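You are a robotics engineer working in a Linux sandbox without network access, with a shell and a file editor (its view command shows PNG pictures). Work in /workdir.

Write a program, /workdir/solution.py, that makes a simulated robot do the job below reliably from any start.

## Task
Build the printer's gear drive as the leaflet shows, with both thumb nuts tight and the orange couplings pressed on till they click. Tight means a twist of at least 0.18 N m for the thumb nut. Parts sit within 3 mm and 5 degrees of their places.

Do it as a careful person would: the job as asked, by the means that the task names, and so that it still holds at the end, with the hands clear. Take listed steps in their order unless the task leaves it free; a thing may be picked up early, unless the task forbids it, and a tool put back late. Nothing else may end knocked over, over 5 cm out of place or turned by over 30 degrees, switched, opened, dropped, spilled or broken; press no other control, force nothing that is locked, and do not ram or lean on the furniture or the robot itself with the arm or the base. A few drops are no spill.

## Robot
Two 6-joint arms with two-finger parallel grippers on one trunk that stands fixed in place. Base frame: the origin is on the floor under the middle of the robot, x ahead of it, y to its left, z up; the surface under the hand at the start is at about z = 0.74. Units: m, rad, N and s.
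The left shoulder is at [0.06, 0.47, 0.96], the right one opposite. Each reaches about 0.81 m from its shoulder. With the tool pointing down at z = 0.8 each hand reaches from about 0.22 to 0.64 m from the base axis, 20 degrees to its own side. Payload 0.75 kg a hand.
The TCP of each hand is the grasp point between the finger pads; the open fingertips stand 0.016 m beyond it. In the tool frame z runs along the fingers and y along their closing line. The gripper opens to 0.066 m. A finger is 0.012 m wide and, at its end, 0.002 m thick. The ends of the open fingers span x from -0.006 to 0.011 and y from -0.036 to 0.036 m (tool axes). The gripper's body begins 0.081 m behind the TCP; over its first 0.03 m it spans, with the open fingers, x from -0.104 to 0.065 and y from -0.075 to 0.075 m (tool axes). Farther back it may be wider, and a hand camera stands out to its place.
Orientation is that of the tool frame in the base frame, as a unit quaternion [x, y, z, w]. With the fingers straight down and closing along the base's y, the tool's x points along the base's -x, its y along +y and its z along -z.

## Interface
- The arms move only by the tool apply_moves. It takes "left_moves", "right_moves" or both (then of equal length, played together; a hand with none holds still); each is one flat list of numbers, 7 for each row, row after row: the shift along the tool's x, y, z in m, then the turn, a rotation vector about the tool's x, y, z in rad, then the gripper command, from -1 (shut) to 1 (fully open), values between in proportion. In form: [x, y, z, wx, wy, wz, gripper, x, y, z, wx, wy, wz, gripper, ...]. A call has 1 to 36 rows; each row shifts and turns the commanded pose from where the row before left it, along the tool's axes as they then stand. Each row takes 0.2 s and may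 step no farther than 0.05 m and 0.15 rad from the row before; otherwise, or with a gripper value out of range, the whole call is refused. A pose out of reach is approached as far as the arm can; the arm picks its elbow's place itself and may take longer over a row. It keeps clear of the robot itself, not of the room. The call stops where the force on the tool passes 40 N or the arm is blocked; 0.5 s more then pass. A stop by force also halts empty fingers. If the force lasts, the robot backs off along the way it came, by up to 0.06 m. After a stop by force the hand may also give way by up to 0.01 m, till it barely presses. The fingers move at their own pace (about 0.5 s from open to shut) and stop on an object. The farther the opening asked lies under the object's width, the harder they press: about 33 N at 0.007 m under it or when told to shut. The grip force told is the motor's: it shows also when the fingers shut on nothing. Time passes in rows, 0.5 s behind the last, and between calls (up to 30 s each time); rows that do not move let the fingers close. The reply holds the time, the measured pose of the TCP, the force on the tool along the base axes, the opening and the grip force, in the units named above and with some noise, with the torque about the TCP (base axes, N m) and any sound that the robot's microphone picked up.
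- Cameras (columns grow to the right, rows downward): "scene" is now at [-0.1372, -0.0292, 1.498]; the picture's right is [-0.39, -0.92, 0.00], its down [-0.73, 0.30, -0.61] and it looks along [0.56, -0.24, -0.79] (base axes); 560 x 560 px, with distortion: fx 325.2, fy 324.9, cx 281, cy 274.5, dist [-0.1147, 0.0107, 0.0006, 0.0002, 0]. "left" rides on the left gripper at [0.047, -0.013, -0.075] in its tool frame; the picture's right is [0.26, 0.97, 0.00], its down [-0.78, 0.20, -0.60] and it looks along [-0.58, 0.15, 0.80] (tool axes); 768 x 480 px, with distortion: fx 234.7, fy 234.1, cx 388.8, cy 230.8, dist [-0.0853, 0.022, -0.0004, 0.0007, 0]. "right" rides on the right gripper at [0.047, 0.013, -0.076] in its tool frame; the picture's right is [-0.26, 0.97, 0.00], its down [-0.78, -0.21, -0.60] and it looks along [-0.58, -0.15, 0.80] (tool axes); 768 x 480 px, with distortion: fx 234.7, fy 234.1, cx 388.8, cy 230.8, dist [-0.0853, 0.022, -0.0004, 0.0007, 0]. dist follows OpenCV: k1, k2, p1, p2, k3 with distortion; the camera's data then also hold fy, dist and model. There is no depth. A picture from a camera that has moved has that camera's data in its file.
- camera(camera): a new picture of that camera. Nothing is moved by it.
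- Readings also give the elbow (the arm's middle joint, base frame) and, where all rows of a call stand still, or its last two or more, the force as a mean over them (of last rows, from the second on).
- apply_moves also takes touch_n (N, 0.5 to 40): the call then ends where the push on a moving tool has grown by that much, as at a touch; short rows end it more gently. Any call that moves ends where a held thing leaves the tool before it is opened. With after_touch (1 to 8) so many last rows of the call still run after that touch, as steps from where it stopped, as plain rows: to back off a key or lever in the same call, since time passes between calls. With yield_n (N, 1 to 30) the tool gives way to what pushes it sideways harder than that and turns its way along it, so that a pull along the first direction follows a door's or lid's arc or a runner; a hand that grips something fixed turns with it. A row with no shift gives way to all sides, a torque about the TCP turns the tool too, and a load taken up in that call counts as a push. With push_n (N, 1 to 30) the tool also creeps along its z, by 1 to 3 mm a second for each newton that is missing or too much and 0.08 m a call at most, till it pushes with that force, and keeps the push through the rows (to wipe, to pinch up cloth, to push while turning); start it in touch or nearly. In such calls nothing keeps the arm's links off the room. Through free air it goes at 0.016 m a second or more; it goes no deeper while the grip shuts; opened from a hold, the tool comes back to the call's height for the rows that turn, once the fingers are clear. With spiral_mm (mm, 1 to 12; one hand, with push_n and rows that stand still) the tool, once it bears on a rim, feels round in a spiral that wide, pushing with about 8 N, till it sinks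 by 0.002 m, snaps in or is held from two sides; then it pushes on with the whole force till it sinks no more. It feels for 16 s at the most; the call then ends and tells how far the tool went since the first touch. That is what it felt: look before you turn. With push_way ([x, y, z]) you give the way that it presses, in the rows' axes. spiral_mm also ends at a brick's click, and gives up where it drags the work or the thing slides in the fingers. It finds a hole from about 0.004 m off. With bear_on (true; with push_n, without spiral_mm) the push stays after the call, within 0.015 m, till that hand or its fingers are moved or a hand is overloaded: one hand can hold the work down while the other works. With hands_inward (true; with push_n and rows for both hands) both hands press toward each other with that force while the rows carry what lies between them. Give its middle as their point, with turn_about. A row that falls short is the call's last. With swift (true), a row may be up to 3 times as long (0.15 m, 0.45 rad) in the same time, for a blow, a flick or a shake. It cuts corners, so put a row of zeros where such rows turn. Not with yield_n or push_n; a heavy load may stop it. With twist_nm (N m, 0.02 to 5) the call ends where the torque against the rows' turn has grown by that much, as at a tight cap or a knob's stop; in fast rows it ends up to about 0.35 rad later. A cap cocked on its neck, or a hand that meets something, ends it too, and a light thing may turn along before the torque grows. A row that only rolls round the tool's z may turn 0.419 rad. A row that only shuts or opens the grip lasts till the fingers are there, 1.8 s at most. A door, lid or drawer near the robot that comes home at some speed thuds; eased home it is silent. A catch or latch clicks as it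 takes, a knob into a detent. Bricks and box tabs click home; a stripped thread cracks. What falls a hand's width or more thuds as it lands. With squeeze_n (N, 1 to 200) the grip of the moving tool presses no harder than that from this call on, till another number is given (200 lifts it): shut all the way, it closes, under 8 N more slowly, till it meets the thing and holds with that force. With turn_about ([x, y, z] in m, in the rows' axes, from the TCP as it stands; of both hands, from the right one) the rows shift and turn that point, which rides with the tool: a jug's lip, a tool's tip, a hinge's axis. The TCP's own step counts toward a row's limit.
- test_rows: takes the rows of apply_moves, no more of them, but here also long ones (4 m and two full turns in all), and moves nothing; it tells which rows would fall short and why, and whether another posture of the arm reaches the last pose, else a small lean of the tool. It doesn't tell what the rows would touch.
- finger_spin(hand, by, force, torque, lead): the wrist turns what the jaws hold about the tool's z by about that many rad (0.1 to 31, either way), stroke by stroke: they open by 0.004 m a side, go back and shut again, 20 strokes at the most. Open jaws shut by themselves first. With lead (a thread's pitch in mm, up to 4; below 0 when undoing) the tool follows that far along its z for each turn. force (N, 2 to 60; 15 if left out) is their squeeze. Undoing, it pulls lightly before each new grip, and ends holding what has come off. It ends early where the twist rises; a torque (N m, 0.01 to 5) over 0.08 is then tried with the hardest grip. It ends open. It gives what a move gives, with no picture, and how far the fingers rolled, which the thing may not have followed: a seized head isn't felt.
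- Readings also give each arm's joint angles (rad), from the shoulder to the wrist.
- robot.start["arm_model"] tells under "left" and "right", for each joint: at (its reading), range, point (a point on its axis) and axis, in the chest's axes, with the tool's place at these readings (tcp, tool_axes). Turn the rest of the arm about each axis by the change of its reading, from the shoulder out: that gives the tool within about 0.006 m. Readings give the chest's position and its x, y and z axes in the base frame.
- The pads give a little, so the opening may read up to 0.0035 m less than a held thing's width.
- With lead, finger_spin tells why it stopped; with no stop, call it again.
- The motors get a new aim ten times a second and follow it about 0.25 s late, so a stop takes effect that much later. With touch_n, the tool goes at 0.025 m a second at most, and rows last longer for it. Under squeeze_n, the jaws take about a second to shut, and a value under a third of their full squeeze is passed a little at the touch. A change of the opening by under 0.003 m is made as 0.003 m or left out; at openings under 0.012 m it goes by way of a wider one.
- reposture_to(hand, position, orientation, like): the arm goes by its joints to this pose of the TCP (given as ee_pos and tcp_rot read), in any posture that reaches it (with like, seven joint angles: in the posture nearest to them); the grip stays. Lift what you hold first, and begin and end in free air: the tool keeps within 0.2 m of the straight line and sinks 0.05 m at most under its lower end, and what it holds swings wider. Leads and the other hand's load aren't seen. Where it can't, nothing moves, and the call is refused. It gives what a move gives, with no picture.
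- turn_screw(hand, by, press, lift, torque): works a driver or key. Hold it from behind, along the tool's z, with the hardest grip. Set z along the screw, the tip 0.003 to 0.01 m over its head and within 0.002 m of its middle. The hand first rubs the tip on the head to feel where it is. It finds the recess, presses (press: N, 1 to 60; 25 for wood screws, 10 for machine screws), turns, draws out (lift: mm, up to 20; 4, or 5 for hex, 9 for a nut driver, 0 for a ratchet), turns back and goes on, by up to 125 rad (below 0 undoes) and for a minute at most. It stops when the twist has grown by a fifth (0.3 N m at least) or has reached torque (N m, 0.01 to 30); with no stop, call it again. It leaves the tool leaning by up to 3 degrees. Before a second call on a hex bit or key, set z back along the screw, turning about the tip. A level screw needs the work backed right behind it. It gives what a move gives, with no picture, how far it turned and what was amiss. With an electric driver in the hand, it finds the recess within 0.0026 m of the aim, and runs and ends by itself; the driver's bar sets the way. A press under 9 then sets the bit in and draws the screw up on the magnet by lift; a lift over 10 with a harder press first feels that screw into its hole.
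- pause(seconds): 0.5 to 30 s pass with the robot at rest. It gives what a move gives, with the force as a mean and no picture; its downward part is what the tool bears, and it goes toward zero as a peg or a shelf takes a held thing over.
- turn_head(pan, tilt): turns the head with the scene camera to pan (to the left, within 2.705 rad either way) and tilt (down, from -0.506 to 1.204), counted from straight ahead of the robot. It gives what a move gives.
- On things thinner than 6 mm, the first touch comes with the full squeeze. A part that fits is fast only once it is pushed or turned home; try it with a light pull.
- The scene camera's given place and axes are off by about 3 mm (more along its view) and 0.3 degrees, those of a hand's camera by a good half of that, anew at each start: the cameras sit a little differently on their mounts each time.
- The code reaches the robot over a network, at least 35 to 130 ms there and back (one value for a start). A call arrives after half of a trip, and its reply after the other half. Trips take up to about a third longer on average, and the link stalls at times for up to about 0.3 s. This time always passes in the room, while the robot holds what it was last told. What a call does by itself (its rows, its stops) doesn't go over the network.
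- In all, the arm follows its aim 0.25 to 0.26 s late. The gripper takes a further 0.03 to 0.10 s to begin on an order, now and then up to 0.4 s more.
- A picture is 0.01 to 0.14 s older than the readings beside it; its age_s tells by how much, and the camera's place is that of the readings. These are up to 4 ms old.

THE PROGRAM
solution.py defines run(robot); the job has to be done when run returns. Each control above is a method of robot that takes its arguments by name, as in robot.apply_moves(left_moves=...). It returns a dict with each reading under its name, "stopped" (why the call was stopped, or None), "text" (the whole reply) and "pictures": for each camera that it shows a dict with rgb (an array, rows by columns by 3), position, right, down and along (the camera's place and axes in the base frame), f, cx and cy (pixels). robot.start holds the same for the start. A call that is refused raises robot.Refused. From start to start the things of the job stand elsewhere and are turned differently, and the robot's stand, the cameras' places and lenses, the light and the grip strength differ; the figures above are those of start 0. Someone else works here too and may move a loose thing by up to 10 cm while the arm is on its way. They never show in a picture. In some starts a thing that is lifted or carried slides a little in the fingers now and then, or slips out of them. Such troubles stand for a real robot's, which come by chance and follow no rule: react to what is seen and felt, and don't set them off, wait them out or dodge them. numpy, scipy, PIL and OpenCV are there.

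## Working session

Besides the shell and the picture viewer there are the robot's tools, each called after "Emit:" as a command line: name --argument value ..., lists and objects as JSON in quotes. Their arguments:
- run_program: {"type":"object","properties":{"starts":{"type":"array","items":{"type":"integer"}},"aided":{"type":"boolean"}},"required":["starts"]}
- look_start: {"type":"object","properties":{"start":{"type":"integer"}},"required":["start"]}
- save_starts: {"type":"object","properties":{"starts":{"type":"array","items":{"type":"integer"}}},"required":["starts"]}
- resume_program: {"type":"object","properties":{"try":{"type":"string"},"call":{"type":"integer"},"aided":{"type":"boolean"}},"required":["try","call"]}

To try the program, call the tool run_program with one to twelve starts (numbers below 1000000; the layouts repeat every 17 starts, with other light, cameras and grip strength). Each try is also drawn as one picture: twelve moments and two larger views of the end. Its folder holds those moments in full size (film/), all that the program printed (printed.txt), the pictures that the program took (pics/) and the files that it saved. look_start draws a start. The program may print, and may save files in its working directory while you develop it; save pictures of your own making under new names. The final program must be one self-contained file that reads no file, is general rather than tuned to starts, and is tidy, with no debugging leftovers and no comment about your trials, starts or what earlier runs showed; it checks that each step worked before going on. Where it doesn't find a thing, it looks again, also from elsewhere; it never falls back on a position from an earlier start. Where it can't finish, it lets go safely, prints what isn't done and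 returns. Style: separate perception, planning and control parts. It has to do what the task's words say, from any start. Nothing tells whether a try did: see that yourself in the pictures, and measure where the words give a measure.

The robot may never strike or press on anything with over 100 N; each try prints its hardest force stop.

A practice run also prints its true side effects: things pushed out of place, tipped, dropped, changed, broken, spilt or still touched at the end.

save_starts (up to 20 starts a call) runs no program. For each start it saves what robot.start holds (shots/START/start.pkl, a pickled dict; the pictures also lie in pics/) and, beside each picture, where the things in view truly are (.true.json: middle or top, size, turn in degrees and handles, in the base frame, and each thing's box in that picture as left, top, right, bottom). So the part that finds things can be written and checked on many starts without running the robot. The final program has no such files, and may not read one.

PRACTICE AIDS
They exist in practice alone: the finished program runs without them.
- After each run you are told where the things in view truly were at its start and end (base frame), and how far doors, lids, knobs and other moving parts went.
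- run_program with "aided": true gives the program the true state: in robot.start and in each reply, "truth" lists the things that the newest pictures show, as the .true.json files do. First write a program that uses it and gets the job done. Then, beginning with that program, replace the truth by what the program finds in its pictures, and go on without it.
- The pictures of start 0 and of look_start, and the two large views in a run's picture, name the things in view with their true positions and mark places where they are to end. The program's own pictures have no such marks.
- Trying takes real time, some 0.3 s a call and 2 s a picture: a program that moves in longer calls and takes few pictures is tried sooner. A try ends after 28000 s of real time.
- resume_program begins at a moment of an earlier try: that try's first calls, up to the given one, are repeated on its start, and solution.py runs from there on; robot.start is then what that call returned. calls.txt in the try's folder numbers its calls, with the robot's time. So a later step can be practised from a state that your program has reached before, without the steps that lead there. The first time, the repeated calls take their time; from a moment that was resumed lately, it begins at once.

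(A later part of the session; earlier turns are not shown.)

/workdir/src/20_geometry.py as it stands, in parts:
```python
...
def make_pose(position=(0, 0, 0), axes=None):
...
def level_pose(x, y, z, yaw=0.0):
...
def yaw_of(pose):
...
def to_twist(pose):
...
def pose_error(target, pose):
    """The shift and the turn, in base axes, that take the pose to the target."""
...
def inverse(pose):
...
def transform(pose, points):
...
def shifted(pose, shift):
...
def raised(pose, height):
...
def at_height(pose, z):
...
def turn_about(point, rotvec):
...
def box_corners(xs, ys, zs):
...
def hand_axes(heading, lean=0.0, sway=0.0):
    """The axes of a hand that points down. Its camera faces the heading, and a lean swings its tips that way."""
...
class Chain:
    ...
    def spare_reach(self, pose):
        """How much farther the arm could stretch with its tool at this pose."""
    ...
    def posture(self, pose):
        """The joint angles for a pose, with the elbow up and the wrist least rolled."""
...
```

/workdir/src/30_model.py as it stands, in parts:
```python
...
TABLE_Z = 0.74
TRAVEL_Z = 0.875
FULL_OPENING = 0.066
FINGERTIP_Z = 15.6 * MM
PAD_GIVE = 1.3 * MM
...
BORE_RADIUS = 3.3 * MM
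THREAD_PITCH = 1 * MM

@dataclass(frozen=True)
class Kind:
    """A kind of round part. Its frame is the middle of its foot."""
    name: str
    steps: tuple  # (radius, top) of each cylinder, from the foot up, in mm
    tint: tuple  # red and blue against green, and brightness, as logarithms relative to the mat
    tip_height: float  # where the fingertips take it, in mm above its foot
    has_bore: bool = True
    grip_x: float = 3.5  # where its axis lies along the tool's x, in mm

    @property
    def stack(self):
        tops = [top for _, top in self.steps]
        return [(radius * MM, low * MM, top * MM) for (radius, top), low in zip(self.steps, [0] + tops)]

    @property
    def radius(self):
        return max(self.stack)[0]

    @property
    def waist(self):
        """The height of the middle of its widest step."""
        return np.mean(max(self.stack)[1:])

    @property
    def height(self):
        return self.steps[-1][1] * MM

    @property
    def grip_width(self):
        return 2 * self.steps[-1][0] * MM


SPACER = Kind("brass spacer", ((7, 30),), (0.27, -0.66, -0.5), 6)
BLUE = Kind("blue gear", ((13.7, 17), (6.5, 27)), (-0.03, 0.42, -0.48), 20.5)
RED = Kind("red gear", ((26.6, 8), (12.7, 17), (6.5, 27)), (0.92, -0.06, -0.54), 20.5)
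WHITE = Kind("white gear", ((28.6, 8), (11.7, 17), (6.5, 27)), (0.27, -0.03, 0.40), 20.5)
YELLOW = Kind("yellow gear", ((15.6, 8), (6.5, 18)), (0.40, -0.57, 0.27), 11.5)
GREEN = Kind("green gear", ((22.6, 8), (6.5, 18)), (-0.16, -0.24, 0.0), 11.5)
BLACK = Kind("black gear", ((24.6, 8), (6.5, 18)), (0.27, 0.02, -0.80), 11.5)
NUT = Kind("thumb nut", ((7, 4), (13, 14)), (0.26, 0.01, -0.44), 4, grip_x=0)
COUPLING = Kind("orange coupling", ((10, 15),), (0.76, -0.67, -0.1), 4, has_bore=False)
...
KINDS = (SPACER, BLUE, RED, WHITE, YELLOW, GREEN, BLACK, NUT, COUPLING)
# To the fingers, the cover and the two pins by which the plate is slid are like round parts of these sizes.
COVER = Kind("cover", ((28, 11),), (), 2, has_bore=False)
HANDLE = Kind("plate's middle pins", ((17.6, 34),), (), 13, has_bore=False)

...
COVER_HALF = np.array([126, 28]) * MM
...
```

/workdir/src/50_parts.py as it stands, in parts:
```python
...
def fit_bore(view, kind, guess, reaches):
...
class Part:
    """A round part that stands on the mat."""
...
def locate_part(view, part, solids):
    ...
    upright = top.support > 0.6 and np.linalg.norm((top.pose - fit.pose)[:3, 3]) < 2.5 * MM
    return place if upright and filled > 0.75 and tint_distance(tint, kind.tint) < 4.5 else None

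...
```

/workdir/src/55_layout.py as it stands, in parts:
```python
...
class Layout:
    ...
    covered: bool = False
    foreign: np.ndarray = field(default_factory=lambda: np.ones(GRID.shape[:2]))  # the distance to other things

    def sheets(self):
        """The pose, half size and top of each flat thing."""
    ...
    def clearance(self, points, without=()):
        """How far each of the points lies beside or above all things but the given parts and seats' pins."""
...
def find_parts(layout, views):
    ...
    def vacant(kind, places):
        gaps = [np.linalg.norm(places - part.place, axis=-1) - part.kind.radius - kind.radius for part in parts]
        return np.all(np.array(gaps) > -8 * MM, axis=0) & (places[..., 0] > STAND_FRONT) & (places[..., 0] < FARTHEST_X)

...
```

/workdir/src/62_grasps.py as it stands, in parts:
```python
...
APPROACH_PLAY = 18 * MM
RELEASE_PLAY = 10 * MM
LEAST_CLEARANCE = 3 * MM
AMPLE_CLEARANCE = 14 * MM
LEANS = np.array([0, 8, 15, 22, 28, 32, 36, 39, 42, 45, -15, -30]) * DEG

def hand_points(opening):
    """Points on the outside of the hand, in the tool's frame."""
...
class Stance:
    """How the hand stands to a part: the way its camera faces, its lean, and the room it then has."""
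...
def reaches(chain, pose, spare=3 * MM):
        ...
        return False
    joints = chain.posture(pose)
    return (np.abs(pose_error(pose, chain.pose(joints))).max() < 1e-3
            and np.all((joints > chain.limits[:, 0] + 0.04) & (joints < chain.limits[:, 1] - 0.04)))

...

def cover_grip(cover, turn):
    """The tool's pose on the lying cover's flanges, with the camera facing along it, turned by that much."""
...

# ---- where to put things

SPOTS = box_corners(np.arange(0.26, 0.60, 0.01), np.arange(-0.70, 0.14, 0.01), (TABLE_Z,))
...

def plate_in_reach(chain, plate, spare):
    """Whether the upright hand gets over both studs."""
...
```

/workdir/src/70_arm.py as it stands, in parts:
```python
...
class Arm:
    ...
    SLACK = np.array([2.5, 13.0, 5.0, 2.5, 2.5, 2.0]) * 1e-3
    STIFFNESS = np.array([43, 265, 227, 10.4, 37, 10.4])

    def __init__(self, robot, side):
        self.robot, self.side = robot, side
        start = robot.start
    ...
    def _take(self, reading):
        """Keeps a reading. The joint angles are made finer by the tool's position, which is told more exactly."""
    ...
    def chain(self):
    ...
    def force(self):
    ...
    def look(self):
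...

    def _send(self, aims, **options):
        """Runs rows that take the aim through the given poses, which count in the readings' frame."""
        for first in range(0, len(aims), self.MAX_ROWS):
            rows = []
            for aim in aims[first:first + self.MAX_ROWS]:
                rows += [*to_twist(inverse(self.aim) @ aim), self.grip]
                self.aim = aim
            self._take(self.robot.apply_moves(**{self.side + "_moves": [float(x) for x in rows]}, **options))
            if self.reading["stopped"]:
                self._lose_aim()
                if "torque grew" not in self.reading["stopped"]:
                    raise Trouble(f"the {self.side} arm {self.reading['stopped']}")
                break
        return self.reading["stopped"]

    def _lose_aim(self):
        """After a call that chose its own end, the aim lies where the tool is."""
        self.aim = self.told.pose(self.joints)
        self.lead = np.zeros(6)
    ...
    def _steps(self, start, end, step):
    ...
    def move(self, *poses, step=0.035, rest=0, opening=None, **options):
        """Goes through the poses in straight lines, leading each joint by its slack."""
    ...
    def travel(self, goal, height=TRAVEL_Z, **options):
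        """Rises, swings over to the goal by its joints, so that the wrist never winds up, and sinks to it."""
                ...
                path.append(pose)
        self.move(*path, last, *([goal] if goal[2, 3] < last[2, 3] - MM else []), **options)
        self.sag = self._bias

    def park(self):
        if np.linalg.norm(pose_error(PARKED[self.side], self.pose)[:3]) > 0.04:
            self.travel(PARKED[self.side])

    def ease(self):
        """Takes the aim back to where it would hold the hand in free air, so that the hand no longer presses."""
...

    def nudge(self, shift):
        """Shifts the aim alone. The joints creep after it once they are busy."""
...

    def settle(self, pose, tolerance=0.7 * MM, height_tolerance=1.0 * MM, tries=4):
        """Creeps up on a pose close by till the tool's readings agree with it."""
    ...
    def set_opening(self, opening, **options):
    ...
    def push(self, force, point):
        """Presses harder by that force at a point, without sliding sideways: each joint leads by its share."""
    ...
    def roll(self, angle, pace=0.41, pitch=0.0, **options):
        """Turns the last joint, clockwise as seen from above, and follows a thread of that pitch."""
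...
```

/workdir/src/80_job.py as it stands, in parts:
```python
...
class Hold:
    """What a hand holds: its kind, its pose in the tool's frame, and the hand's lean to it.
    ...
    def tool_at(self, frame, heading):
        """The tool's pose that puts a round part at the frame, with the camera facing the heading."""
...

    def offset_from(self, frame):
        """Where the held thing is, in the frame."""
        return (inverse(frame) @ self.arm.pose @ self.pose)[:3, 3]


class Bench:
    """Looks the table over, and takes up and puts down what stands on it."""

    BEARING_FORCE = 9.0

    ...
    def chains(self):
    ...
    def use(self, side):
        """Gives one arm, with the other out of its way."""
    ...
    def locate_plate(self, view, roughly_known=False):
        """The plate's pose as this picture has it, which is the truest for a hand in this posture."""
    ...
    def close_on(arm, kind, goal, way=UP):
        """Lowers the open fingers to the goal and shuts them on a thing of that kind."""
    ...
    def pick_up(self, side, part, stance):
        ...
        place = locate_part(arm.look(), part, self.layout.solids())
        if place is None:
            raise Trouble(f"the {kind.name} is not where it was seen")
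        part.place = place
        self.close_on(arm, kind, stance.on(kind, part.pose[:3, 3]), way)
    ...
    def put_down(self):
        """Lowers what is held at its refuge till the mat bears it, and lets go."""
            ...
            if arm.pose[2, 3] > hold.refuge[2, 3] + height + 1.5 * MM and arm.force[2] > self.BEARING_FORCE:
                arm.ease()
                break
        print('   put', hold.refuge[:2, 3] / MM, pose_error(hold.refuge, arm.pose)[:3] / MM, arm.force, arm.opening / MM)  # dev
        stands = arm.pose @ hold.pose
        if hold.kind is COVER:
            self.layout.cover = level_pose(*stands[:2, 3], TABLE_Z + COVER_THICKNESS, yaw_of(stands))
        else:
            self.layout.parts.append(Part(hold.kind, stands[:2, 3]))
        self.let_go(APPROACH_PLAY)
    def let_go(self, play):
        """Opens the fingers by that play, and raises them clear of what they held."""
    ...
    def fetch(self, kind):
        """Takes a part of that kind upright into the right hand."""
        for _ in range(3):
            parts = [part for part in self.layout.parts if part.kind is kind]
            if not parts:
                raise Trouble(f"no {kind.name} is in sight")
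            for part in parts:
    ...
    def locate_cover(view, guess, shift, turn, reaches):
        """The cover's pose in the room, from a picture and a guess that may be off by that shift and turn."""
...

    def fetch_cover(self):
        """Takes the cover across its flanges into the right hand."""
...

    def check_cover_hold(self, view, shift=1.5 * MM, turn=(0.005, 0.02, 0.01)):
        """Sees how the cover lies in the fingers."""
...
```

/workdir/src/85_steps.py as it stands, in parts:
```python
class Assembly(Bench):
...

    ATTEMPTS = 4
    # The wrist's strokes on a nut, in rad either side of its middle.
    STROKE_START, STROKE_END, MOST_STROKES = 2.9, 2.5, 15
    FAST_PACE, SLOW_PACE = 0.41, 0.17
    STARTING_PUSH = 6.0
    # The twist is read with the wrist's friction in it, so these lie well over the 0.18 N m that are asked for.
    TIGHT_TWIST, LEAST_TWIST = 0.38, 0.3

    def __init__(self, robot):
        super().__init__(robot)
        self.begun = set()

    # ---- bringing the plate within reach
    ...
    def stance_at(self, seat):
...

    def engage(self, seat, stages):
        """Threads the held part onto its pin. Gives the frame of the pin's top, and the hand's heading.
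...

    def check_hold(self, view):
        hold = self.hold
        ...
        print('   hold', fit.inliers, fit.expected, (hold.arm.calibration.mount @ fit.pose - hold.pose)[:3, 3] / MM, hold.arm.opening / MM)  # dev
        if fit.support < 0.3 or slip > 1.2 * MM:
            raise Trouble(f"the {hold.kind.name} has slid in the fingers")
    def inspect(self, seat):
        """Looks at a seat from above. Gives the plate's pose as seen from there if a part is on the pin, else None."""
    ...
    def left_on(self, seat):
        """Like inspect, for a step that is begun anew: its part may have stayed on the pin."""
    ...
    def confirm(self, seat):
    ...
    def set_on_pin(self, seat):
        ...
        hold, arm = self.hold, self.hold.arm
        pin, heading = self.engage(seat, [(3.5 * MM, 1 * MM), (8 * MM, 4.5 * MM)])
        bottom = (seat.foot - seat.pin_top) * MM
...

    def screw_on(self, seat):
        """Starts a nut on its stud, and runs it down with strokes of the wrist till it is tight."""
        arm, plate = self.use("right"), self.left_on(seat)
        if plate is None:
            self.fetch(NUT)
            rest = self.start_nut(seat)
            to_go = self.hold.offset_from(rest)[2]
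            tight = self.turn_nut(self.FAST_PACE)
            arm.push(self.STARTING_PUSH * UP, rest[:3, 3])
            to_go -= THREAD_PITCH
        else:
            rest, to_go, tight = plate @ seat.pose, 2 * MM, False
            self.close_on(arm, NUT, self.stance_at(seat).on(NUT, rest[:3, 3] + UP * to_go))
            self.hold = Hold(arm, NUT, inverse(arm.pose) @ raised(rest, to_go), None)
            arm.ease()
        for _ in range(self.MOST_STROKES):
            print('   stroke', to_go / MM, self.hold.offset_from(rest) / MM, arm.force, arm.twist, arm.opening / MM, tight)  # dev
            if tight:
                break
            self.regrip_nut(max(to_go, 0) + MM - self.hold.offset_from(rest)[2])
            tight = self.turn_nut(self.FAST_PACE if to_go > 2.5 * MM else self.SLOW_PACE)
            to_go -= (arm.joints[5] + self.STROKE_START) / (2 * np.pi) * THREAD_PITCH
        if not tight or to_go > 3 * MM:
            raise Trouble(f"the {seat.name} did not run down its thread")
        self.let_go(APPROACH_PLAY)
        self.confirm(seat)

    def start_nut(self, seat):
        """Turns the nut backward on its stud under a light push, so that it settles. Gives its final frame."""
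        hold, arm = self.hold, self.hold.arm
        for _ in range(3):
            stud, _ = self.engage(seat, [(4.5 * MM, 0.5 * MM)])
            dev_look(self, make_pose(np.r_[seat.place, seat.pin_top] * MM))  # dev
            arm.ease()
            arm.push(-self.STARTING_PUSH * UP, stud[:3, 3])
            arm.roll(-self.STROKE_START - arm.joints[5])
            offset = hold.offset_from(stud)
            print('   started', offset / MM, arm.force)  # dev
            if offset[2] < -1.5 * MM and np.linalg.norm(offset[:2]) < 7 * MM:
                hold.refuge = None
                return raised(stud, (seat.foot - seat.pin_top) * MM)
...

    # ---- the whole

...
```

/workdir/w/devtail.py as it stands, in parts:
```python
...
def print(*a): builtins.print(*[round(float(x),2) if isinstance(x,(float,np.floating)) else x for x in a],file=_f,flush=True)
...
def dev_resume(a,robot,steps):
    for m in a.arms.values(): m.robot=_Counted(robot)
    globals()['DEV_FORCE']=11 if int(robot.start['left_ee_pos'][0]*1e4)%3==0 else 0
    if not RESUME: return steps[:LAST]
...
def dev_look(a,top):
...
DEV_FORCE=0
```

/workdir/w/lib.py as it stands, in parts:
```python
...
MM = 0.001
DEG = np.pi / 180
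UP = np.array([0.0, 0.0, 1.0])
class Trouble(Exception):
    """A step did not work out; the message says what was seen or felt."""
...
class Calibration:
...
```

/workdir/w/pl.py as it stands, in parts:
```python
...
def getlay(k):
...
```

```bash
cd /workdir && cp -r src src_019 && python3 - <<'EOF'
def sub(p,a,b,new,keep_end=True):
    s=open(p).read(); i=s.index(a); j=s.index(b,i) if b else len(s); open(p,'w').write(s[:i]+new+s[j:])
def rep(p,old,new):
    s=open(p).read(); assert s.count(old)==1,(p,old,s.count(old)); open(p,'w').write(s.replace(old,new))

# ---------------- arm
p='src/70_arm.py'
sub(p,"    def nudge(self, shift):","    def settle(",'''    def _swung(self, pose, shift):
        """The pose after a small shift, whose level part is made by the wrist, as its joints stick least."""
        lever = self.chain.hand_length * pose[:3, 2]
        swing = np.cross(lever, shift * [1, 1, 0]) / (lever @ lever + FINGERTIP_Z * self.chain.hand_length)
        return raised(turn_about(pose[:3, 3] - lever, swing) @ pose, shift[2])

    def nudge(self, shift):
        """Shifts the aim alone. The wrist follows at once, the rest of the arm creeps after it."""
        self._send(self._steps(self.aim, self._swung(self.aim, shift), 0.02))

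    def offset(self, point, frame):
        """Where a point that rides with the tool is, in the frame."""
        return transform(inverse(frame) @ self.pose, point)

    def lower(self, point, frame, level):
        """Lowers a point of the tool along the frame's axis to that level, or till something stops it.

        Gives the height that the point has then."""
        offset, held_back = self.offset(point, frame), 0.0
        while offset[2] > level + MM and held_back < self.TOUCH_LAG:
            step = max(level - offset[2], -2.5 * MM)
            self.move(self._swung(self.pose, frame[:3, :3] @ np.r_[-0.7 * offset[:2], step]))
            before, offset = offset, self.offset(point, frame)
            held_back = max(held_back + offset[2] - before[2] - step, 0)
            print('      lo', offset / MM, held_back / MM, self.force)  # dev
        return offset[2]

''')
rep(p,'''    STIFFNESS = np.array([43, 265, 227, 10.4, 37, 10.4])
''','''    STIFFNESS = np.array([43, 265, 227, 10.4, 37, 10.4])
    # A sinking hand that lags its aim by this much more than friction explains is pressing on something.
    TOUCH_LAG = 7 * MM
''')
sub(p,"    def _send(self, aims","    def _lose_aim(",'''    def _send(self, aims, **options):
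        """Runs rows that take the aim through the given poses, which count in the readings' frame."""
        for first in range(0, len(aims), self.MAX_ROWS):
            path = [self.aim] + aims[first:first + self.MAX_ROWS]
            rows = [float(x) for a, b in zip(path, path[1:]) for x in (*to_twist(inverse(a) @ b), self.grip)]
            try:
                self._take(self.robot.apply_moves(**{self.side + "_moves": rows}, **options))
            except self.robot.Refused as refusal:
                raise Trouble(f"a move of the {self.side} arm was refused: {refusal}") from None
            self.aim = path[-1]
            if self.reading["stopped"]:
                self._lose_aim()
                if "torque grew" not in self.reading["stopped"]:
                    raise Trouble(f"the {self.side} arm {self.reading['stopped']}")
                break
        return self.reading["stopped"]

''')
rep(p,'''        self.move(*path, last, *([goal] if goal[2, 3] < last[2, 3] - MM else []), **options)
        self.sag = self._bias
''','''        self.move(*path, last, *([goal] if goal[2, 3] < last[2, 3] - MM else []), **options)
        if np.linalg.norm(pose_error(self.told.pose(self.joints), self.aim) * [1, 1, 1, 0.3, 0.3, 0.3]) > 35 * MM:
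            self._lose_aim()
            raise Trouble(f"the {self.side} arm did not follow its aim")
        self.sag = self._bias
''')

# ---------------- model
p='src/30_model.py'
rep(p,"(0.26, 0.01, -0.44), 4, grip_x=0)","(0.26, 0.01, -0.44), 4, grip_x=1.5)")
rep(p,'''# To the fingers, the cover and the two pins by which the plate is slid are like round parts of these sizes.
COVER = Kind("cover", ((28, 11),), (), 2, has_bore=False)
''','''# To the fingers, the cover, one of its flanges and the two pins by which the plate is slid are like round parts.
COVER = Kind("cover", ((28, 11),), (), 2, has_bore=False)
FLANGE = Kind("cover's flange", ((1, 11),), (), 4, has_bore=False)
''')

# ---------------- planning
p='src/62_grasps.py'
rep(p,'''    joints = chain.posture(pose)
    return (np.abs(pose_error(pose, chain.pose(joints))).max() < 1e-3
''','''    joints = chain.posture(pose)
    return (np.abs(pose_error(pose, chain.pose(joints))).max() < 1e-3 and joints[4] > LEAST_WRIST_BEND
''')
rep(p,'''LEANS = np.array''','''LEAST_WRIST_BEND = 0.3
LEANS = np.array''')
sub(p,"def cover_grip(cover, turn):","# ---- where to put things",'''@dataclass
class CoverGrip:
    """A hold on the lying cover, with the camera facing along it: across it, or on its flange at edge -1 or 1."""
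    turn: float
    edge: int = 0
    lean: float = 0.0

    @property
    def kind(self):
        return FLANGE if self.edge else COVER

    @property
    def opening(self):
        return min(self.kind.grip_width + APPROACH_PLAY, FULL_OPENING)

    def on(self, cover):
        """The tool's pose on a cover that lies there."""
        foot = transform(at_height(cover, TABLE_Z), np.array([0, self.edge * (COVER_HALF[1] - MM), 0]))
        return Stance(yaw_of(cover) + self.turn, self.lean).on(self.kind, foot)

    def room(self, chain, layout, cover):
        """The room that the hand has there; below zero if the arm does not reach it."""
        pose = self.on(cover)
        if chain.spare_reach(raised(pose, 70 * MM)) < 0 or not reaches(chain, pose):
            return -1.0
        return replace(layout, cover=None).clearance(transform(pose, hand_points(self.opening))).min()


def fitting_grip(chain, layout, cover, least=LEAST_CLEARANCE):
    """The grip across the cover that can also hold it over the plate, the right way round. None if there is none."""
    options = []
    for grip in (CoverGrip(0), CoverGrip(np.pi)):
        put = make_pose(transform(layout.plate, UP * 0.07), hand_axes(yaw_of(layout.plate) + grip.turn))
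        if grip.room(chain, layout, cover) >= least and reaches(chain, put):
            options.append((sum(abs(chain.posture(pose)[5]) for pose in (grip.on(cover), put)), grip))
    return min(options, key=lambda option: option[0])[1] if options else None


''')
rep(p,'''def plate_in_reach(''','''def plan_cover_transfer(chains, layout):
    """An arm, its grip on a flange, and a place to which it can carry the cover so that it can be fitted, or None."""
    grips = [(side, CoverGrip(turn, edge, lean)) for lean in LEANS[:8] for side in chains
             for edge in (-1, 1) for turn in (0, np.pi)]
    grips = [(side, grip) for side, grip in grips if grip.room(chains[side], layout, layout.cover) > LEAST_CLEARANCE]
    area = box_corners(np.linspace(-1, 1, 22) * COVER_HALF[0], np.linspace(-1, 1, 6) * COVER_HALF[1], (0,))
    spots = SPOTS[np.argsort(np.linalg.norm(SPOTS - layout.cover[:3, 3], axis=1))][::2]
    for spot in spots if grips else ():
        goal = level_pose(*spot[:2], layout.cover[2, 3], yaw_of(layout.cover))
        if (replace(layout, cover=None).clearance(transform(goal, area)).min() > 15 * MM
                and fitting_grip(chains["right"], layout, goal, 10 * MM)):
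            for side, grip in grips:
                if grip.room(chains[side], layout, goal) > 8 * MM:
                    return side, grip, goal
    return None


def plate_in_reach(''')

# ---------------- bench
p='src/80_job.py'
sub(p,"    def offset_from(self, frame):","class Bench",'''    def offset_from(self, frame):
        """Where the held thing is, in the frame."""
        return self.arm.offset(self.pose[:3, 3], frame)

    def lower(self, frame, level):
        return self.arm.lower(self.pose[:3, 3], frame, level)


''')
rep(p,"        if hold.kind is COVER:\n            self.layout.cover","        if hold.kind is FLANGE or hold.kind is COVER:\n            self.layout.cover")
sub(p,"    def fetch_cover(self):","    def check_cover_hold(",'''    def take_cover(self, side, grip):
        arm, layout = self.use(side), self.layout
        print(' take cover', side, layout.cover[:2, 3] / MM, grip, arm.reading['clock'])  # dev
        for height, reaches in ((70 * MM, (14, 8, 4, 2, 2)), (25 * MM, (6, 3, 2, 2))):
            arm.travel(raised(grip.on(layout.cover), height), height=0 if height < 0.05 else TRAVEL_Z, rest=2,
                       opening=grip.opening)
            layout.cover = self.locate_cover(arm.look(), layout.cover, [0.01, 0.01, 1e-5], [1e-4, 1e-4, 0.05], reaches)
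        self.close_on(arm, grip.kind, grip.on(layout.cover))
        self.hold = Hold(arm, grip.kind, inverse(arm.pose) @ layout.cover, arm.pose)
        layout.cover = None
        self.check_cover_hold(arm.look(), [0.003, 0.003, 0.001], [0.003, 0.003, 0.03])
        arm.move(raised(arm.pose, 30 * MM), step=0.015)

    def fetch_cover(self):
        """Takes the cover across its flanges into the right hand; if need be, after carrying it into the open."""
        for _ in range(3):
            if self.layout.cover is None:
                raise Trouble("the cover is not in sight")
            grip = fitting_grip(self.chains["right"], self.layout, self.layout.cover)
            if grip:
                return self.take_cover("right", grip)
            transfer = plan_cover_transfer(self.chains, self.layout)
            if transfer is None:
                break
            side, grip, goal = transfer
            self.take_cover(side, grip)
            self.hold.refuge = grip.on(goal)
            self.put_down()
        raise Trouble("no hand gets at the cover")

''')
rep(p,'''            parts = [part for part in self.layout.parts if part.kind is kind]
            if not parts:''','''            parts = [part for part in self.layout.parts if part.kind is kind]
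            parts = [part for part in parts if part.weight > 0] or parts
            if not parts:''')
rep(p,"self.layout.parts.append(Part(hold.kind, stands[:2, 3]))","self.layout.parts.append(Part(hold.kind, stands[:2, 3], 1.0))")
rep(p,'''        if place is None:
            raise Trouble(f"the {kind.name} is not where it was seen")''','''        if place is None:
            self.layout.misses.append(part)
            raise Trouble(f"the {kind.name} is not where it was seen")''')

p='src/55_layout.py'
rep(p,'''  # the distance to other things
''','''  # the distance to other things
    misses: list = field(default_factory=list)  # parts that were not there on a close look
''')
rep(p,'''        gaps = [np.linalg.norm(places - part.place, axis=-1) - part.kind.radius - kind.radius for part in parts]
''','''        others = parts + [part for part in layout.misses if part.kind is kind and part.weight == 0]
        gaps = [np.linalg.norm(places - part.place, axis=-1) - part.kind.radius - kind.radius for part in others]
''')
rep('src/50_parts.py',"filled > 0.75","filled > 0.65")

# ---------------- steps
p='src/85_steps.py'
rep(p,"    ATTEMPTS = 4\n","    ATTEMPTS = 6\n    # Where a part is aimed at its pin, try after try, in mm in the plate's frame.\n    AIMS = ((0, 0), (0, 0), (0, 0.8), (0, -0.8), (0.8, 0), (-0.8, 0))\n")
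rep(p,"    STARTING_PUSH = 6.0\n","    HOLDING_DOWN = 8.0\n")
rep(p,"0.38, 0.3\n","0.38, 0.33\n")
rep(p,"        self.begun = set()\n","        self.begun, self.stiff = set(), set()\n")
sub(p,"    def engage(self, seat, stages):","    def check_hold(",'''    def engage(self, seat, depth, least):
        """Threads the held part onto its pin, by that depth or at least the least one.

        Gives the frame of the pin's top, and the hand's heading."""
        hold, arm = self.hold, self.hold.arm
        heading = self.stance_at(seat).heading
        self.begun.add(seat)
        top = make_pose(np.r_[seat.place, seat.pin_top] * MM)
        arm.travel(raised(hold.tool_at(self.layout.plate @ top, heading), 24 * MM))
        for number, aim in enumerate(self.AIMS):
            arm.move(raised(hold.tool_at(self.layout.plate @ top, heading), 14 * MM), rest=2)
            view = arm.look()
            self.check_hold(view)
            pin = self.locate_plate(view) @ top
            if number == 0 and least < 3 * MM:
                self.feel_length(pin, heading)
            aimed = pin @ make_pose(np.r_[aim, 0] * MM)
            arm.move(raised(hold.tool_at(aimed, heading), 8 * MM))
            reached = hold.lower(aimed, -depth)
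            print('   engage', hold.offset_from(pin) / MM, arm.force)  # dev
            if reached < -least:
                return pin, heading
            dev_look(self, top)  # dev
            arm.ease()
            arm.move(raised(arm.pose, 14 * MM + depth))
        raise Trouble(f"the {seat.name} did not find its pin")

    def feel_length(self, pin, heading):
        """Finds how far the held part stands out of the fingers, by touching the pin with the face beside its bore.

        A picture only tells on which line of sight it lies."""
        hold, arm = self.hold, self.hold.arm
        beside = shifted(pin, hand_axes(heading)[:, 1] * (BORE_RADIUS + hold.kind.stack[0][0]) / 2)
        arm.move(raised(hold.tool_at(beside, heading), 8 * MM))
        excess = hold.lower(beside, -7 * MM)
        print('   feel', hold.offset_from(beside) / MM, arm.force)  # dev
        if abs(excess) > 5 * MM:
            raise Trouble(f"the {hold.kind.name} did not touch its pin")
        sight = (hold.pose - arm.calibration.mount)[:3, 3]
        hold.pose = shifted(hold.pose, sight / sight[2] * excess)
        arm.ease()
        arm.move(raised(arm.pose, 12 * MM))

''')
rep(p,"slip > 1.2 * MM","slip > 0.8 * MM")
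rep(p,"self.engage(seat, [(3.5 * MM, 1 * MM), (8 * MM, 4.5 * MM)])","self.engage(seat, 8 * MM, 4.5 * MM)")
sub(p,"    def screw_on(self, seat):","    # ---- the whole",'''    def screw_on(self, seat):
        """Starts a nut on its stud, and runs it down with strokes of the wrist till it is tight."""
        arm, plate = self.use("right"), self.left_on(seat)
        if plate is None:
            self.fetch(NUT)
            stud, _ = self.engage(seat, 5 * MM, 1.5 * MM)
            self.hold.refuge = None
            rest = raised(stud, (seat.foot - seat.pin_top) * MM)
            to_go = self.hold.offset_from(rest)[2]
        else:
            rest, to_go = plate @ seat.pose, 2 * MM
            self.close_on(arm, NUT, self.stance_at(seat).on(NUT, rest[:3, 3] + UP * to_go))
            self.hold = Hold(arm, NUT, inverse(arm.pose) @ raised(rest, to_go), None)
            arm.ease()
        for stroke in range(self.MOST_STROKES):
            begin = arm.joints[5]
            tight = self.turn_nut(self.FAST_PACE if to_go > 2.5 * MM else self.SLOW_PACE)
            to_go -= (arm.joints[5] - begin) / (2 * np.pi) * THREAD_PITCH
            print('   stroke', to_go / MM, self.hold.offset_from(rest) / MM, arm.force, arm.twist, arm.opening / MM, tight)  # dev
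            if tight or stroke == 0:
                arm.ease()
            if tight:
                break
            self.regrip_nut(raised(rest, max(to_go, 0)))
        if not tight or to_go > 3 * MM:
            raise Trouble(f"the {seat.name} did not run down its thread")
        self.let_go(APPROACH_PLAY)
        self.confirm(seat)

    def regrip_nut(self, nut):
        """Lets go of the nut, which stands at that frame, turns the wrist back and takes it again."""
        arm = self.hold.arm
        arm.set_opening(NUT.grip_width + APPROACH_PLAY)
        arm.roll(-self.STROKE_START - arm.joints[5])
        held = np.array([NUT.grip_x * MM, 0, FINGERTIP_Z + (NUT.tip_height + 1) * MM])
        for share in ((1, 1, 0.7), (1, 1, 0)):
            miss = nut[:3, 3] - transform(arm.pose, held)
            print('   regrip', miss / MM)  # dev
            if np.abs(miss * share).max() > MM:
                arm.nudge(miss * share)
        dev_nut(self, nut)  # dev
        arm.set_opening(0)
        self.hold.pose = inverse(arm.pose) @ nut
        if abs(arm.opening + PAD_GIVE - NUT.grip_width) > 4 * MM:
            raise Trouble("the nut came off its stud")

    def turn_nut(self, pace):
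        """One stroke of the wrist. Tells whether the nut became tight in it."""
        arm = self.hold.arm
        while arm.joints[5] < self.STROKE_END - 0.15:
            if not arm.roll(self.STROKE_END - arm.joints[5], pace, THREAD_PITCH, twist_nm=0.1):
                break
            if self.nip_nut():
                return True
        return False

    def nip_nut(self):
        """Turns on in small steps while the twist lasts, holding the light plate down. Tells if the nut is tight."""
        arm, twists = self.hold.arm, []
        while len(twists) < 14 and arm.joints[5] < self.STROKE_START and (len(twists) < 4 or twists[-1] > 0.15):
            arm.roll(0.035)
            twists.append(arm.twist)
            print('   nip', arm.joints[5], arm.twist, arm.opening / MM, arm.force)  # dev
            if len(twists) > 1 and min(twists[-2:]) > self.TIGHT_TWIST:
                return True
            if twists[-1] > 0.2 and arm.force[2] < self.HOLDING_DOWN:
                arm.push(-4 * UP, arm.pose[:3, 3])
        if len(twists) > 4 and np.median(twists[-5:]) > self.LEAST_TWIST:
            return True
        arm.ease()
        return False

    # ---- the couplings

    def press_on(self, seat):
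        """Presses a coupling onto its shaft till it clicks. One that is too stiff for the grip is pressed from above."""
        arm, plate = self.use("right"), self.left_on(seat)
        if plate is None:
            self.fetch(COUPLING)
            shaft, _ = self.engage(seat, 5 * MM, 1.3 * MM)
            if self.press_till_click(shaft[:3, 3], DEV_FORCE or 26):
                self.let_go(RELEASE_PLAY)
                return self.confirm(seat)
            if seat not in self.stiff:
                self.stiff.add(seat)
                raise Trouble(f"the {seat.name} did not click")
            self.let_go(RELEASE_PLAY)
            plate = self.inspect(seat)
            if plate is None:
                raise Trouble(f"the {seat.name} is not on its shaft")
        top = raised(plate @ seat.pose, COUPLING.height)
        arm.move(raised(self.stance_at(seat).on(COUPLING, top[:3, 3]), 12 * MM), opening=0, rest=3)
        arm.lower(np.array([COUPLING.grip_x * MM, 0, FINGERTIP_Z]), top, 0)
        clicked = self.press_till_click(top[:3, 3], 34)
        arm.move(raised(arm.pose, 20 * MM))
        if not clicked:
            raise Trouble(f"the {seat.name} did not click")
        self.confirm(seat)

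    def press_till_click(self, point, most_force):
        arm, clicked = self.arms["right"], False
        for _ in range(14):
            arm.push(-3.5 * UP, point)
            print('   press', (arm.pose[:3, 3] - point) / MM, arm.force, arm.heard)  # dev
            clicked = "snap" in arm.heard or "click" in arm.heard
            if clicked or arm.force[2] > most_force:
                break
        arm.ease()
        return clicked

''')
rep(p,'''        arm.ease()
        self.let_go(FULL_OPENING)''','''        arm.push(-self.HOLDING_DOWN * UP, seat[:3, 3])
        print('   pushed', to_twist(inverse(seat) @ arm.pose @ hold.pose) / MM, arm.force)  # dev
        arm.ease()
        self.let_go(FULL_OPENING)''')
EOF
cat >> w/devtail.py <<'EOF'
def dev_nut(a,nut):
    arm=a.hold.arm; v=arm.look(); f=fit_bore(v,NUT,inverse(v.pose)@nut,(8,5,3,2))
    print('   devnut',f.inliers,f.expected,(v.pose@f.pose-nut)[:3,3]/MM,(arm.calibration.mount@f.pose)[:3,3]/MM)
EOF
sed -i "s/%3==0 else 0/%5==0 else 0/" w/devtail.py
grep -n "cover_stance\|cover_grip\|kind is COVER" src/*; python3 w/build.py; sed -n 1,58p src/20_geometry.py | grep -A4 "def transform\|def pose_error"
```

```text
src/80_job.py:105:                             for solid in (cover_solids(pose) if kind is COVER else stack_solids(kind, pose))], 4)
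src/80_job.py:179:        if hold.kind is FLANGE or hold.kind is COVER:
def pose_error(target, pose):
    """The shift and the turn, in base axes, that take the pose to the target."""
    return np.r_[target[:3, 3] - pose[:3, 3], Rotation.from_matrix(target[:3, :3] @ pose[:3, :3].T).as_rotvec()]


--
def transform(pose, points):
    return np.asarray(points, float) @ pose[:3, :3].T + pose[:3, 3]
```

```bash
cd /workdir && python3 - <<'EOF'
p='src/85_steps.py'; s=open(p).read()
s=s.replace("sight = (hold.pose - arm.calibration.mount)[:3, 3]","sight = transform(hold.pose, UP * hold.kind.height / 2) - arm.calibration.mount[:3, 3]"); open(p,'w').write(s)
EOF
python3 w/build.py; cd w; head -5 lm.py; cat > pc.py <<'EOF'
from pl import *
from multiprocessing import Pool
def one(k):
    rng=np.random.default_rng(k); ch,L=getlay(k); r=plan_slide(ch,L)
    if r and r[0]:
        for p in r[1]:
            T=plan_transfer(ch,L,p,r[0]); p.place=T.spot[:2]
        L.plate=r[0][-1]
    L.parts=[p for p in L.parts if p.kind in(NUT,COUPLING)]; L.filled=list(PINNED_SEATS); c0=L.cover; out=[]
    area=box_corners(np.linspace(-1,1,22)*COVER_HALF[0],np.linspace(-1,1,6)*COVER_HALF[1],(0,))
    for i in range(12):
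        for _ in range(100):
            a=rng.uniform(0,6.3); c=c0 if i==0 else shifted(c0,rng.uniform(.04,.1)*np.array([np.cos(a),np.sin(a),0]))@level_pose(0,0,0,rng.uniform(-.3,.3))
            if i==0 or replace(L,cover=None).clearance(transform(c,area)).min()>.005: break
        else: continue
        L.cover=c; t=time.time()
        if fitting_grip(ch['right'],L,c): out.append('.'); continue
        T=plan_cover_transfer(ch,L)
        out.append(f'!!{c[:2,3]}' if T is None else f'{T[0][0]}{T[1].lean/DEG:.0f}/{np.linalg.norm((T[2]-c)[:3,3])/MM:.0f}/{time.time()-t:.0f}s')
    return f'{k} {c0[:2,3]} '+' '.join(out)
with Pool(8) as P:
    for l in P.map(one,range(17)): print(l)
EOF
time python3 pc.py; nproc
```

```text
import sys; sys.path.insert(0,'/workdir/w')
from sv import *
def make(n):
    arms,views=load(n); plates=[]
    for s in('right','left'):
0 [ 0.32 -0.26] . . . . . . . r0/15/1s . . . .
1 [ 0.4  -0.23] . . r0/27/1s . . . . . . . r0/26/1s .
2 [ 0.37 -0.17] . . . . . . . . . . . .
3 [ 0.31 -0.09] . . . r0/19/0s r0/34/0s . . . r0/21/0s . . r0/27/0s
4 [ 0.34 -0.18] . r0/25/1s . . . . . . . . . .
5 [ 0.42 -0.11] . r0/32/1s . . . . . . . . . .
6 [ 0.28 -0.12] . r0/30/1s . r0/35/1s . . . !![ 0.21 -0.09] . r22/40/1s . r0/29/1s
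7 [ 0.32 -0.02] . . . . r0/23/1s . . r0/29/1s . . . r0/9/1s
8 [ 0.33 -0.14] . . . . . . . . . . . .
9 [ 0.24 -0.14] r0/149/2s r39/88/1s !![ 0.28 -0.16] !![ 0.2  -0.14] r0/112/1s !![ 0.28 -0.16] !![ 0.19 -0.19] r0/134/1s !![ 0.18 -0.09] !![ 0.22 -0.1 ] !![ 0.19 -0.18] r0/79/0s
10 [ 0.38 -0.22] . . . . . . . . . . . .
11 [ 0.32 -0.11] . r0/22/1s . . . . !![ 0.23 -0.14] r0/11/1s . . . .
12 [ 0.34 -0.12] . r0/23/1s . . r0/24/1s . . . . . r0/18/1s r0/19/1s
13 [ 0.25 -0.2 ] r0/18/1s . r22/40/1s !![ 0.17 -0.16] !![ 0.21 -0.2 ] !![ 0.2 -0.2] . . !![ 0.17 -0.22] !![ 0.21 -0.21] r15/40/1s !![ 0.22 -0.25]
14 [ 0.36 -0.21] . . . . . . . . . r0/12/0s . .
15 [ 0.34 -0.14] . . . . . . r0/26/0s . . . . .
16 [ 0.32 -0.17] . . . . . . . r0/12/0s . . . .
2
real	1m1.763s
user	2m1.507s
sys	0m0.185s
```

Emit:
run_program --starts '[213,200,207,212,215,216]' --aided true

```text
start 213: the program ran to its end; ended at 1359 s after 1086 calls; force stops 0; side effects: none; picture: runs/022_start213/film.png
truly, at the start (base frame, m): drive plate middle [0.414, -0.101, 0.778], turned -87.0 degrees; white double gear middle [0.314, 0.209, 0.753], turned 132.0 degrees; black drum gear middle [0.275, -0.465, 0.749], turned 0.0 degrees; yellow idler gear middle [0.514, 0.045, 0.749], turned 37.0 degrees; tall blue gear middle [0.507, -0.093, 0.753], turned 157.0 degrees; red double gear middle [0.259, -0.331, 0.753], turned 3.0 degrees; green fuser gear middle [0.411, 0.118, 0.749], turned 75.0 degrees; yellow idler gear middle [0.431, -0.343, 0.749], turned -157.0 degrees; gear cover middle [0.243, -0.146, 0.745], turned -83.0 degrees; brass spacer middle [0.326, 0.044, 0.755], turned 119.0 degrees; brass spacer middle [0.313, -0.393, 0.755], turned -162.0 degrees; drive coupling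 middle [0.329, 0.306, 0.749], turned 107.0 degrees; thumb nut middle [0.376, -0.296, 0.747], turned 180.0 degrees; drive coupling middle [0.41, -0.448, 0.749], turned 93.0 degrees; leaflet middle [0.679, -0.084, 0.873], turned -89.0 degrees
truly, at the end (base frame, m): drive plate middle [0.372, -0.132, 0.778], turned -92.0 degrees; white double gear middle [0.375, -0.062, 0.789], turned -138.0 degrees; black drum gear middle [0.361, -0.094, 0.794], turned 72.0 degrees; yellow idler gear middle [0.389, -0.22, 0.794], turned -57.0 degrees; tall blue gear middle [0.373, -0.142, 0.789], turned 170.0 degrees; red double gear middle [0.385, -0.18, 0.789], turned 15.0 degrees; green fuser gear middle [0.358, -0.2, 0.794], turned 162.0 degrees; gear cover middle [0.372, -0.132, 0.809], turned -92.0 degrees; brass spacer middle [0.39, -0.019, 0.789], turned 126.0 degrees; brass spacer middle [0.355, -0.244, 0.789], turned -142.0 degrees; thumb nut middle [0.354, -0.244, 0.813], turned 44.0 degrees; drive coupling middle [0.358, -0.2, 0.816], turned 24.0 degrees; thumb nut middle [0.39, -0.019, 0.813], turned -103.0 degrees; drive coupling middle [0.361, -0.094, 0.815], turned 91.0 degrees; gear chart middle [0.662, -0.497, 0.816], turned -97.0 degrees

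start 200: the program ran to its end; ended at 818 s after 681 calls; force stops 0; side effects: none; picture: runs/022_start200/film.png
truly, at the start (base frame, m): drive plate middle [0.499, -0.271, 0.778], turned 90.0 degrees; white double gear middle [0.299, 0.098, 0.753], turned -46.0 degrees; black drum gear middle [0.39, -0.59, 0.749], turned 161.0 degrees; yellow idler gear middle [0.411, 0.187, 0.749], turned -158.0 degrees; tall blue gear middle [0.38, -0.311, 0.753], turned -34.0 degrees; red double gear middle [0.276, -0.391, 0.753], turned 149.0 degrees; green fuser gear middle [0.377, -0.115, 0.749], turned 112.0 degrees; yellow idler gear middle [0.505, -0.479, 0.749], turned -144.0 degrees; gear cover middle [0.257, -0.197, 0.745], turned -85.0 degrees; brass spacer middle [0.348, 0.194, 0.755], turned -17.0 degrees; brass spacer middle [0.323, -0.318, 0.755], turned 53.0 degrees; thumb nut middle [0.375, -0.251, 0.747], turned 124.0 degrees; drive coupling middle [0.364, 0.035, 0.749], turned 178.0 degrees; thumb nut middle [0.471, -0.535, 0.747], turned -164.0 degrees; drive coupling middle [0.475, -0.587, 0.749], turned -10.0 degrees
truly, at the end (base frame, m): drive plate middle [0.499, -0.271, 0.778], turned 88.0 degrees; white double gear middle [0.497, -0.342, 0.789], turned -59.0 degrees; yellow idler gear middle [0.481, -0.183, 0.794], turned 110.0 degrees; red double gear middle [0.486, -0.224, 0.789], turned 148.0 degrees; green fuser gear middle [0.512, -0.203, 0.794], turned 72.0 degrees; yellow idler gear middle [0.481, -0.283, 0.794], turned -95.0 degrees; gear cover middle [0.499, -0.272, 0.809], turned 88.0 degrees; thumb nut middle [0.483, -0.384, 0.813], turned 56.0 degrees; drive coupling middle [0.511, -0.309, 0.816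], turned 116.0 degrees; thumb nut middle [0.515, -0.159, 0.813], turned -153.0 degrees; drive coupling middle [0.512, -0.203, 0.815], turned 5.0 degrees; leaflet middle [0.727, -0.2, 0.873], turned -88.0 degrees; gear chart middle [0.754, -0.616, 0.816], turned -102.0 degrees

start 207: the program ran to its end; ended at 1097 s after 845 calls; force stops 0; side effects: none; picture: runs/022_start207/film.png
truly, at the start (base frame, m): drive plate middle [0.523, -0.155, 0.778], turned 99.0 degrees; white double gear middle [0.414, 0.072, 0.753], turned 63.0 degrees; black drum gear middle [0.291, -0.49, 0.749], turned -45.0 degrees; yellow idler gear middle [0.296, 0.14, 0.749], turned 4.0 degrees; tall blue gear middle [0.594, -0.426, 0.753], turned 151.0 degrees; red double gear middle [0.528, -0.354, 0.753], turned -31.0 degrees; green fuser gear middle [0.41, 0.284, 0.749], turned -50.0 degrees; yellow idler gear middle [0.634, -0.367, 0.749], turned 7.0 degrees; gear cover middle [0.311, -0.09, 0.745], turned -95.0 degrees; brass spacer middle [0.335, 0.069, 0.755], turned -12.0 degrees; brass spacer middle [0.621, -0.249, 0.755], turned 162.0 degrees; thumb nut middle [0.57, 0.225, 0.747], turned 161.0 degrees; drive coupling middle [0.286, 0.227, 0.749], turned 74.0 degrees; thumb nut middle [0.452, -0.514, 0.747], turned 15.0 degrees; drive coupling middle [0.506, -0.478, 0.749], turned -52.0 degrees
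truly, at the end (base frame, m): drive plate middle [0.46, -0.209, 0.778], turned 102.0 degrees; white double gear middle [0.475, -0.278, 0.789], turned 74.0 degrees; yellow idler gear middle [0.422, -0.128, 0.794], turned 58.0 degrees; red double gear middle [0.436, -0.166, 0.789], turned -12.0 degrees; yellow idler gear middle [0.446, -0.225, 0.794], turned -92.0 degrees; gear cover middle [0.46, -0.209, 0.809], turned 102.0 degrees; brass spacer middle [0.45, -0.096, 0.789], turned 63.0 degrees; brass spacer middle [0.471, -0.322, 0.789], turned 179.0 degrees; thumb nut middle [0.45, -0.096, 0.813], turned 58.0 degrees; drive coupling middle [0.457, -0.139, 0.816], turned 122.0 degrees; thumb nut middle [0.471, -0.322, 0.813], turned 4.0 degrees; drive coupling middle [0.48, -0.243, 0.816], turned -42.0 degrees; gear chart middle [0.746, -0.529, 0.816], turned -85.0 degrees

start 212: the program ran to its end; ended at 534 s after 367 calls; force stops 0; side effects: none; picture: runs/022_start212/film.png
truly, at the start (base frame, m): drive plate middle [0.494, -0.223, 0.778], turned -100.0 degrees; white double gear middle [0.554, 0.116, 0.753], turned 89.0 degrees; black drum gear middle [0.634, -0.44, 0.749], turned -3.0 degrees; yellow idler gear middle [0.526, 0.187, 0.749], turned -47.0 degrees; tall blue gear middle [0.547, -0.47, 0.753], turned 124.0 degrees; red double gear middle [0.592, -0.587, 0.753], turned -46.0 degrees; green fuser gear middle [0.417, 0.03, 0.749], turned 152.0 degrees; yellow idler gear middle [0.56, -0.403, 0.749], turned -88.0 degrees; gear cover middle [0.328, -0.148, 0.745], turned -93.0 degrees; brass spacer middle [0.493, -0.033, 0.755], turned 151.0 degrees; brass spacer middle [0.43, -0.425, 0.755], turned 64.0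 degrees; thumb nut middle [0.311, 0.087, 0.747], turned -99.0 degrees; drive coupling middle [0.405, 0.1, 0.749], turned 11.0 degrees; thumb nut middle [0.468, -0.525, 0.747], turned -145.0 degrees; drive coupling middle [0.505, -0.622, 0.749], turned 0.0 degrees
truly, at the end (base frame, m): drive plate middle [0.479, -0.241, 0.778], turned -103.0 degrees; white double gear middle [0.332, 0.025, 0.759], turned 65.0 degrees; black drum gear middle [0.634, -0.44, 0.749], turned -3.0 degrees; yellow idler gear middle [0.526, 0.187, 0.749], turned -47.0 degrees; tall blue gear middle [0.478, -0.251, 0.789], turned 157.0 degrees; red double gear middle [0.483, -0.29, 0.789], turned -21.0 degrees; green fuser gear middle [0.358, 0.05, 0.749], turned 153.0 degrees; yellow idler gear middle [0.56, -0.403, 0.749], turned -88.0 degrees; gear cover middle [0.328, -0.148, 0.745], turned -93.0 degrees; brass spacer middle [0.441, -0.348, 0.789], turned 138.0 degrees; brass spacer middle [0.516, -0.133, 0.789], turned 102.0 degrees; thumb nut middle [0.311, 0.087, 0.747], turned -99.0 degrees; drive coupling middle [0.405, 0.1, 0.749], turned 11.0 degrees; thumb nut middle [0.468, -0.525, 0.747], turned -145.0 degrees; drive coupling middle [0.505, -0.622, 0.749], turned 0.0 degrees

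start 215: the program ran to its end; ended at 985 s after 789 calls; force stops 0; side effects: none; picture: runs/022_start215/film.png
truly, at the start (base frame, m): drive plate middle [0.5, -0.18, 0.778], turned -90.0 degrees; white double gear middle [0.32, 0.101, 0.753], turned -41.0 degrees; black drum gear middle [0.405, -0.616, 0.749], turned 59.0 degrees; yellow idler gear middle [0.452, -0.01, 0.749], turned 164.0 degrees; tall blue gear middle [0.394, -0.356, 0.753], turned 81.0 degrees; red double gear middle [0.499, -0.43, 0.753], turned -44.0 degrees; green fuser gear middle [0.604, -0.23, 0.749], turned -50.0 degrees; yellow idler gear middle [0.518, -0.348, 0.749], turned 77.0 degrees; gear cover middle [0.325, -0.112, 0.745], turned -77.0 degrees; brass spacer middle [0.477, 0.097, 0.755], turned -179.0 degrees; brass spacer middle [0.603, -0.363, 0.755], turned 20.0 degrees; thumb nut middle [0.474, 0.045, 0.747], turned -96.0 degrees; drive coupling middle [0.632, -0.075, 0.749], turned -59.0 degrees; thumb nut middle [0.528, -0.511, 0.747], turned 126.0 degrees; drive coupling middle [0.299, -0.41, 0.749], turned 85.0 degrees
truly, at the end (base frame, m): drive plate middle [0.467, -0.246, 0.778], turned -97.0 degrees; white double gear middle [0.474, -0.177, 0.789], turned -75.0 degrees; black drum gear middle [0.459, -0.208, 0.794], turned 123.0 degrees; green fuser gear middle [0.448, -0.314, 0.794], turned -95.0 degrees; gear cover middle [0.466, -0.246, 0.809], turned -97.0 degrees; thumb nut middle [0.441, -0.357, 0.813], turned 163.0 degrees; drive coupling middle [0.448, -0.313, 0.816], turned -140.0 degrees; thumb nut middle [0.493, -0.135, 0.813], turned 94.0 degrees; drive coupling middle [0.459, -0.208, 0.815], turned 64.0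 degrees; gear chart middle [0.714, -0.588, 0.816], turned -105.0 degrees

start 216: the program ran to its end; ended at 984 s after 857 calls; force stops 0; side effects: none; picture: runs/022_start216/film.png
truly, at the start (base frame, m): drive plate middle [0.496, -0.106, 0.778], turned -92.0 degrees; white double gear middle [0.61, 0.16, 0.753], turned 120.0 degrees; black drum gear middle [0.544, -0.352, 0.749], turned -138.0 degrees; yellow idler gear middle [0.348, 0.218, 0.749], turned -104.0 degrees; tall blue gear middle [0.622, -0.305, 0.753], turned 8.0 degrees; red double gear middle [0.456, -0.289, 0.753], turned 103.0 degrees; green fuser gear middle [0.362, 0.114, 0.749], turned -15.0 degrees; yellow idler gear middle [0.444, -0.454, 0.749], turned 77.0 degrees; gear cover middle [0.34, -0.119, 0.745], turned -82.0 degrees; brass spacer middle [0.494, 0.07, 0.755], turned -50.0 degrees; brass spacer middle [0.428, -0.352, 0.755], turned -54.0 degrees; thumb nut middle [0.596, 0.037, 0.747], turned -158.0 degrees; drive coupling middle [0.434, 0.122, 0.749], turned 10.0 degrees; thumb nut middle [0.412, -0.553, 0.747], turned 169.0 degrees; drive coupling middle [0.337, -0.37, 0.749], turned -157.0 degrees; leaflet middle [0.77, -0.153, 0.873], turned -86.0 degrees
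truly, at the end (base frame, m): drive plate middle [0.47, -0.223, 0.778], turned -107.0 degrees; white double gear middle [0.49, -0.155, 0.789], turned 77.0 degrees; black drum gear middle [0.469, -0.184, 0.794], turned -121.0 degrees; green fuser gear middle [0.44, -0.286, 0.794], turned -71.0 degrees; gear cover middle [0.47, -0.223, 0.809], turned -107.0 degrees; brass spacer middle [0.425, -0.328, 0.789], turned -91.0 degrees; thumb nut middle [0.425, -0.328, 0.813], turned 69.0 degrees; drive coupling middle [0.44, -0.286, 0.815], turned -80.0 degrees; thumb nut middle [0.515, -0.118, 0.813], turned 137.0 degrees; drive coupling middle [0.469, -0.184, 0.815], turned 167.0 degrees; gear chart middle [0.718, -0.588, 0.816], turned -117.0 degrees
```

```bash
cd /workdir; python3 w/sum.py 022 | cut -c1-220
```

```text
022_start200 snaps 2 ['MARK 681']
022_start207 snaps 2 ['MARK 845']
  @163 L99 spacer at the other end: the brass spacer has slid in the fingers
022_start212 snaps 0 ['MARK 367']
  @218 L159 white gear: the white gear is not where it was seen
  @247 L180 white gear: the white gear is not where it was seen
  @276 L201 white gear: the white gear is not where it was seen
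  @305 L222 white gear: the white gear is not where it was seen
  @334 L243 white gear: the white gear is not where it was seen
  @363 L264 white gear: the white gear is not where it was seen
  @363 L266 Stopped: white gear failed 6 times. Not done: white gear; middle yellow gear; outer yellow gear; green gear; black gear; cover; thumb nut at the pinion's end; thumb nut a
022_start213 snaps 2 ['MARK 1086']
  @482 L367 thumb nut at the pinion's end: the thumb nut has slid in the fingers
  @746 L575 coupling of the black gear: the orange coupling is not where it was seen
  @788 L620 coupling of the black gear: the coupling of the black gear did not click
  @935 L718 coupling of the green gear: the coupling of the green gear did not click
  @1029 L776 coupling of the green gear: the coupling of the green gear did not click
022_start215 snaps 2 ['MARK 789']
022_start216 snaps 2 ['MARK 857']
```

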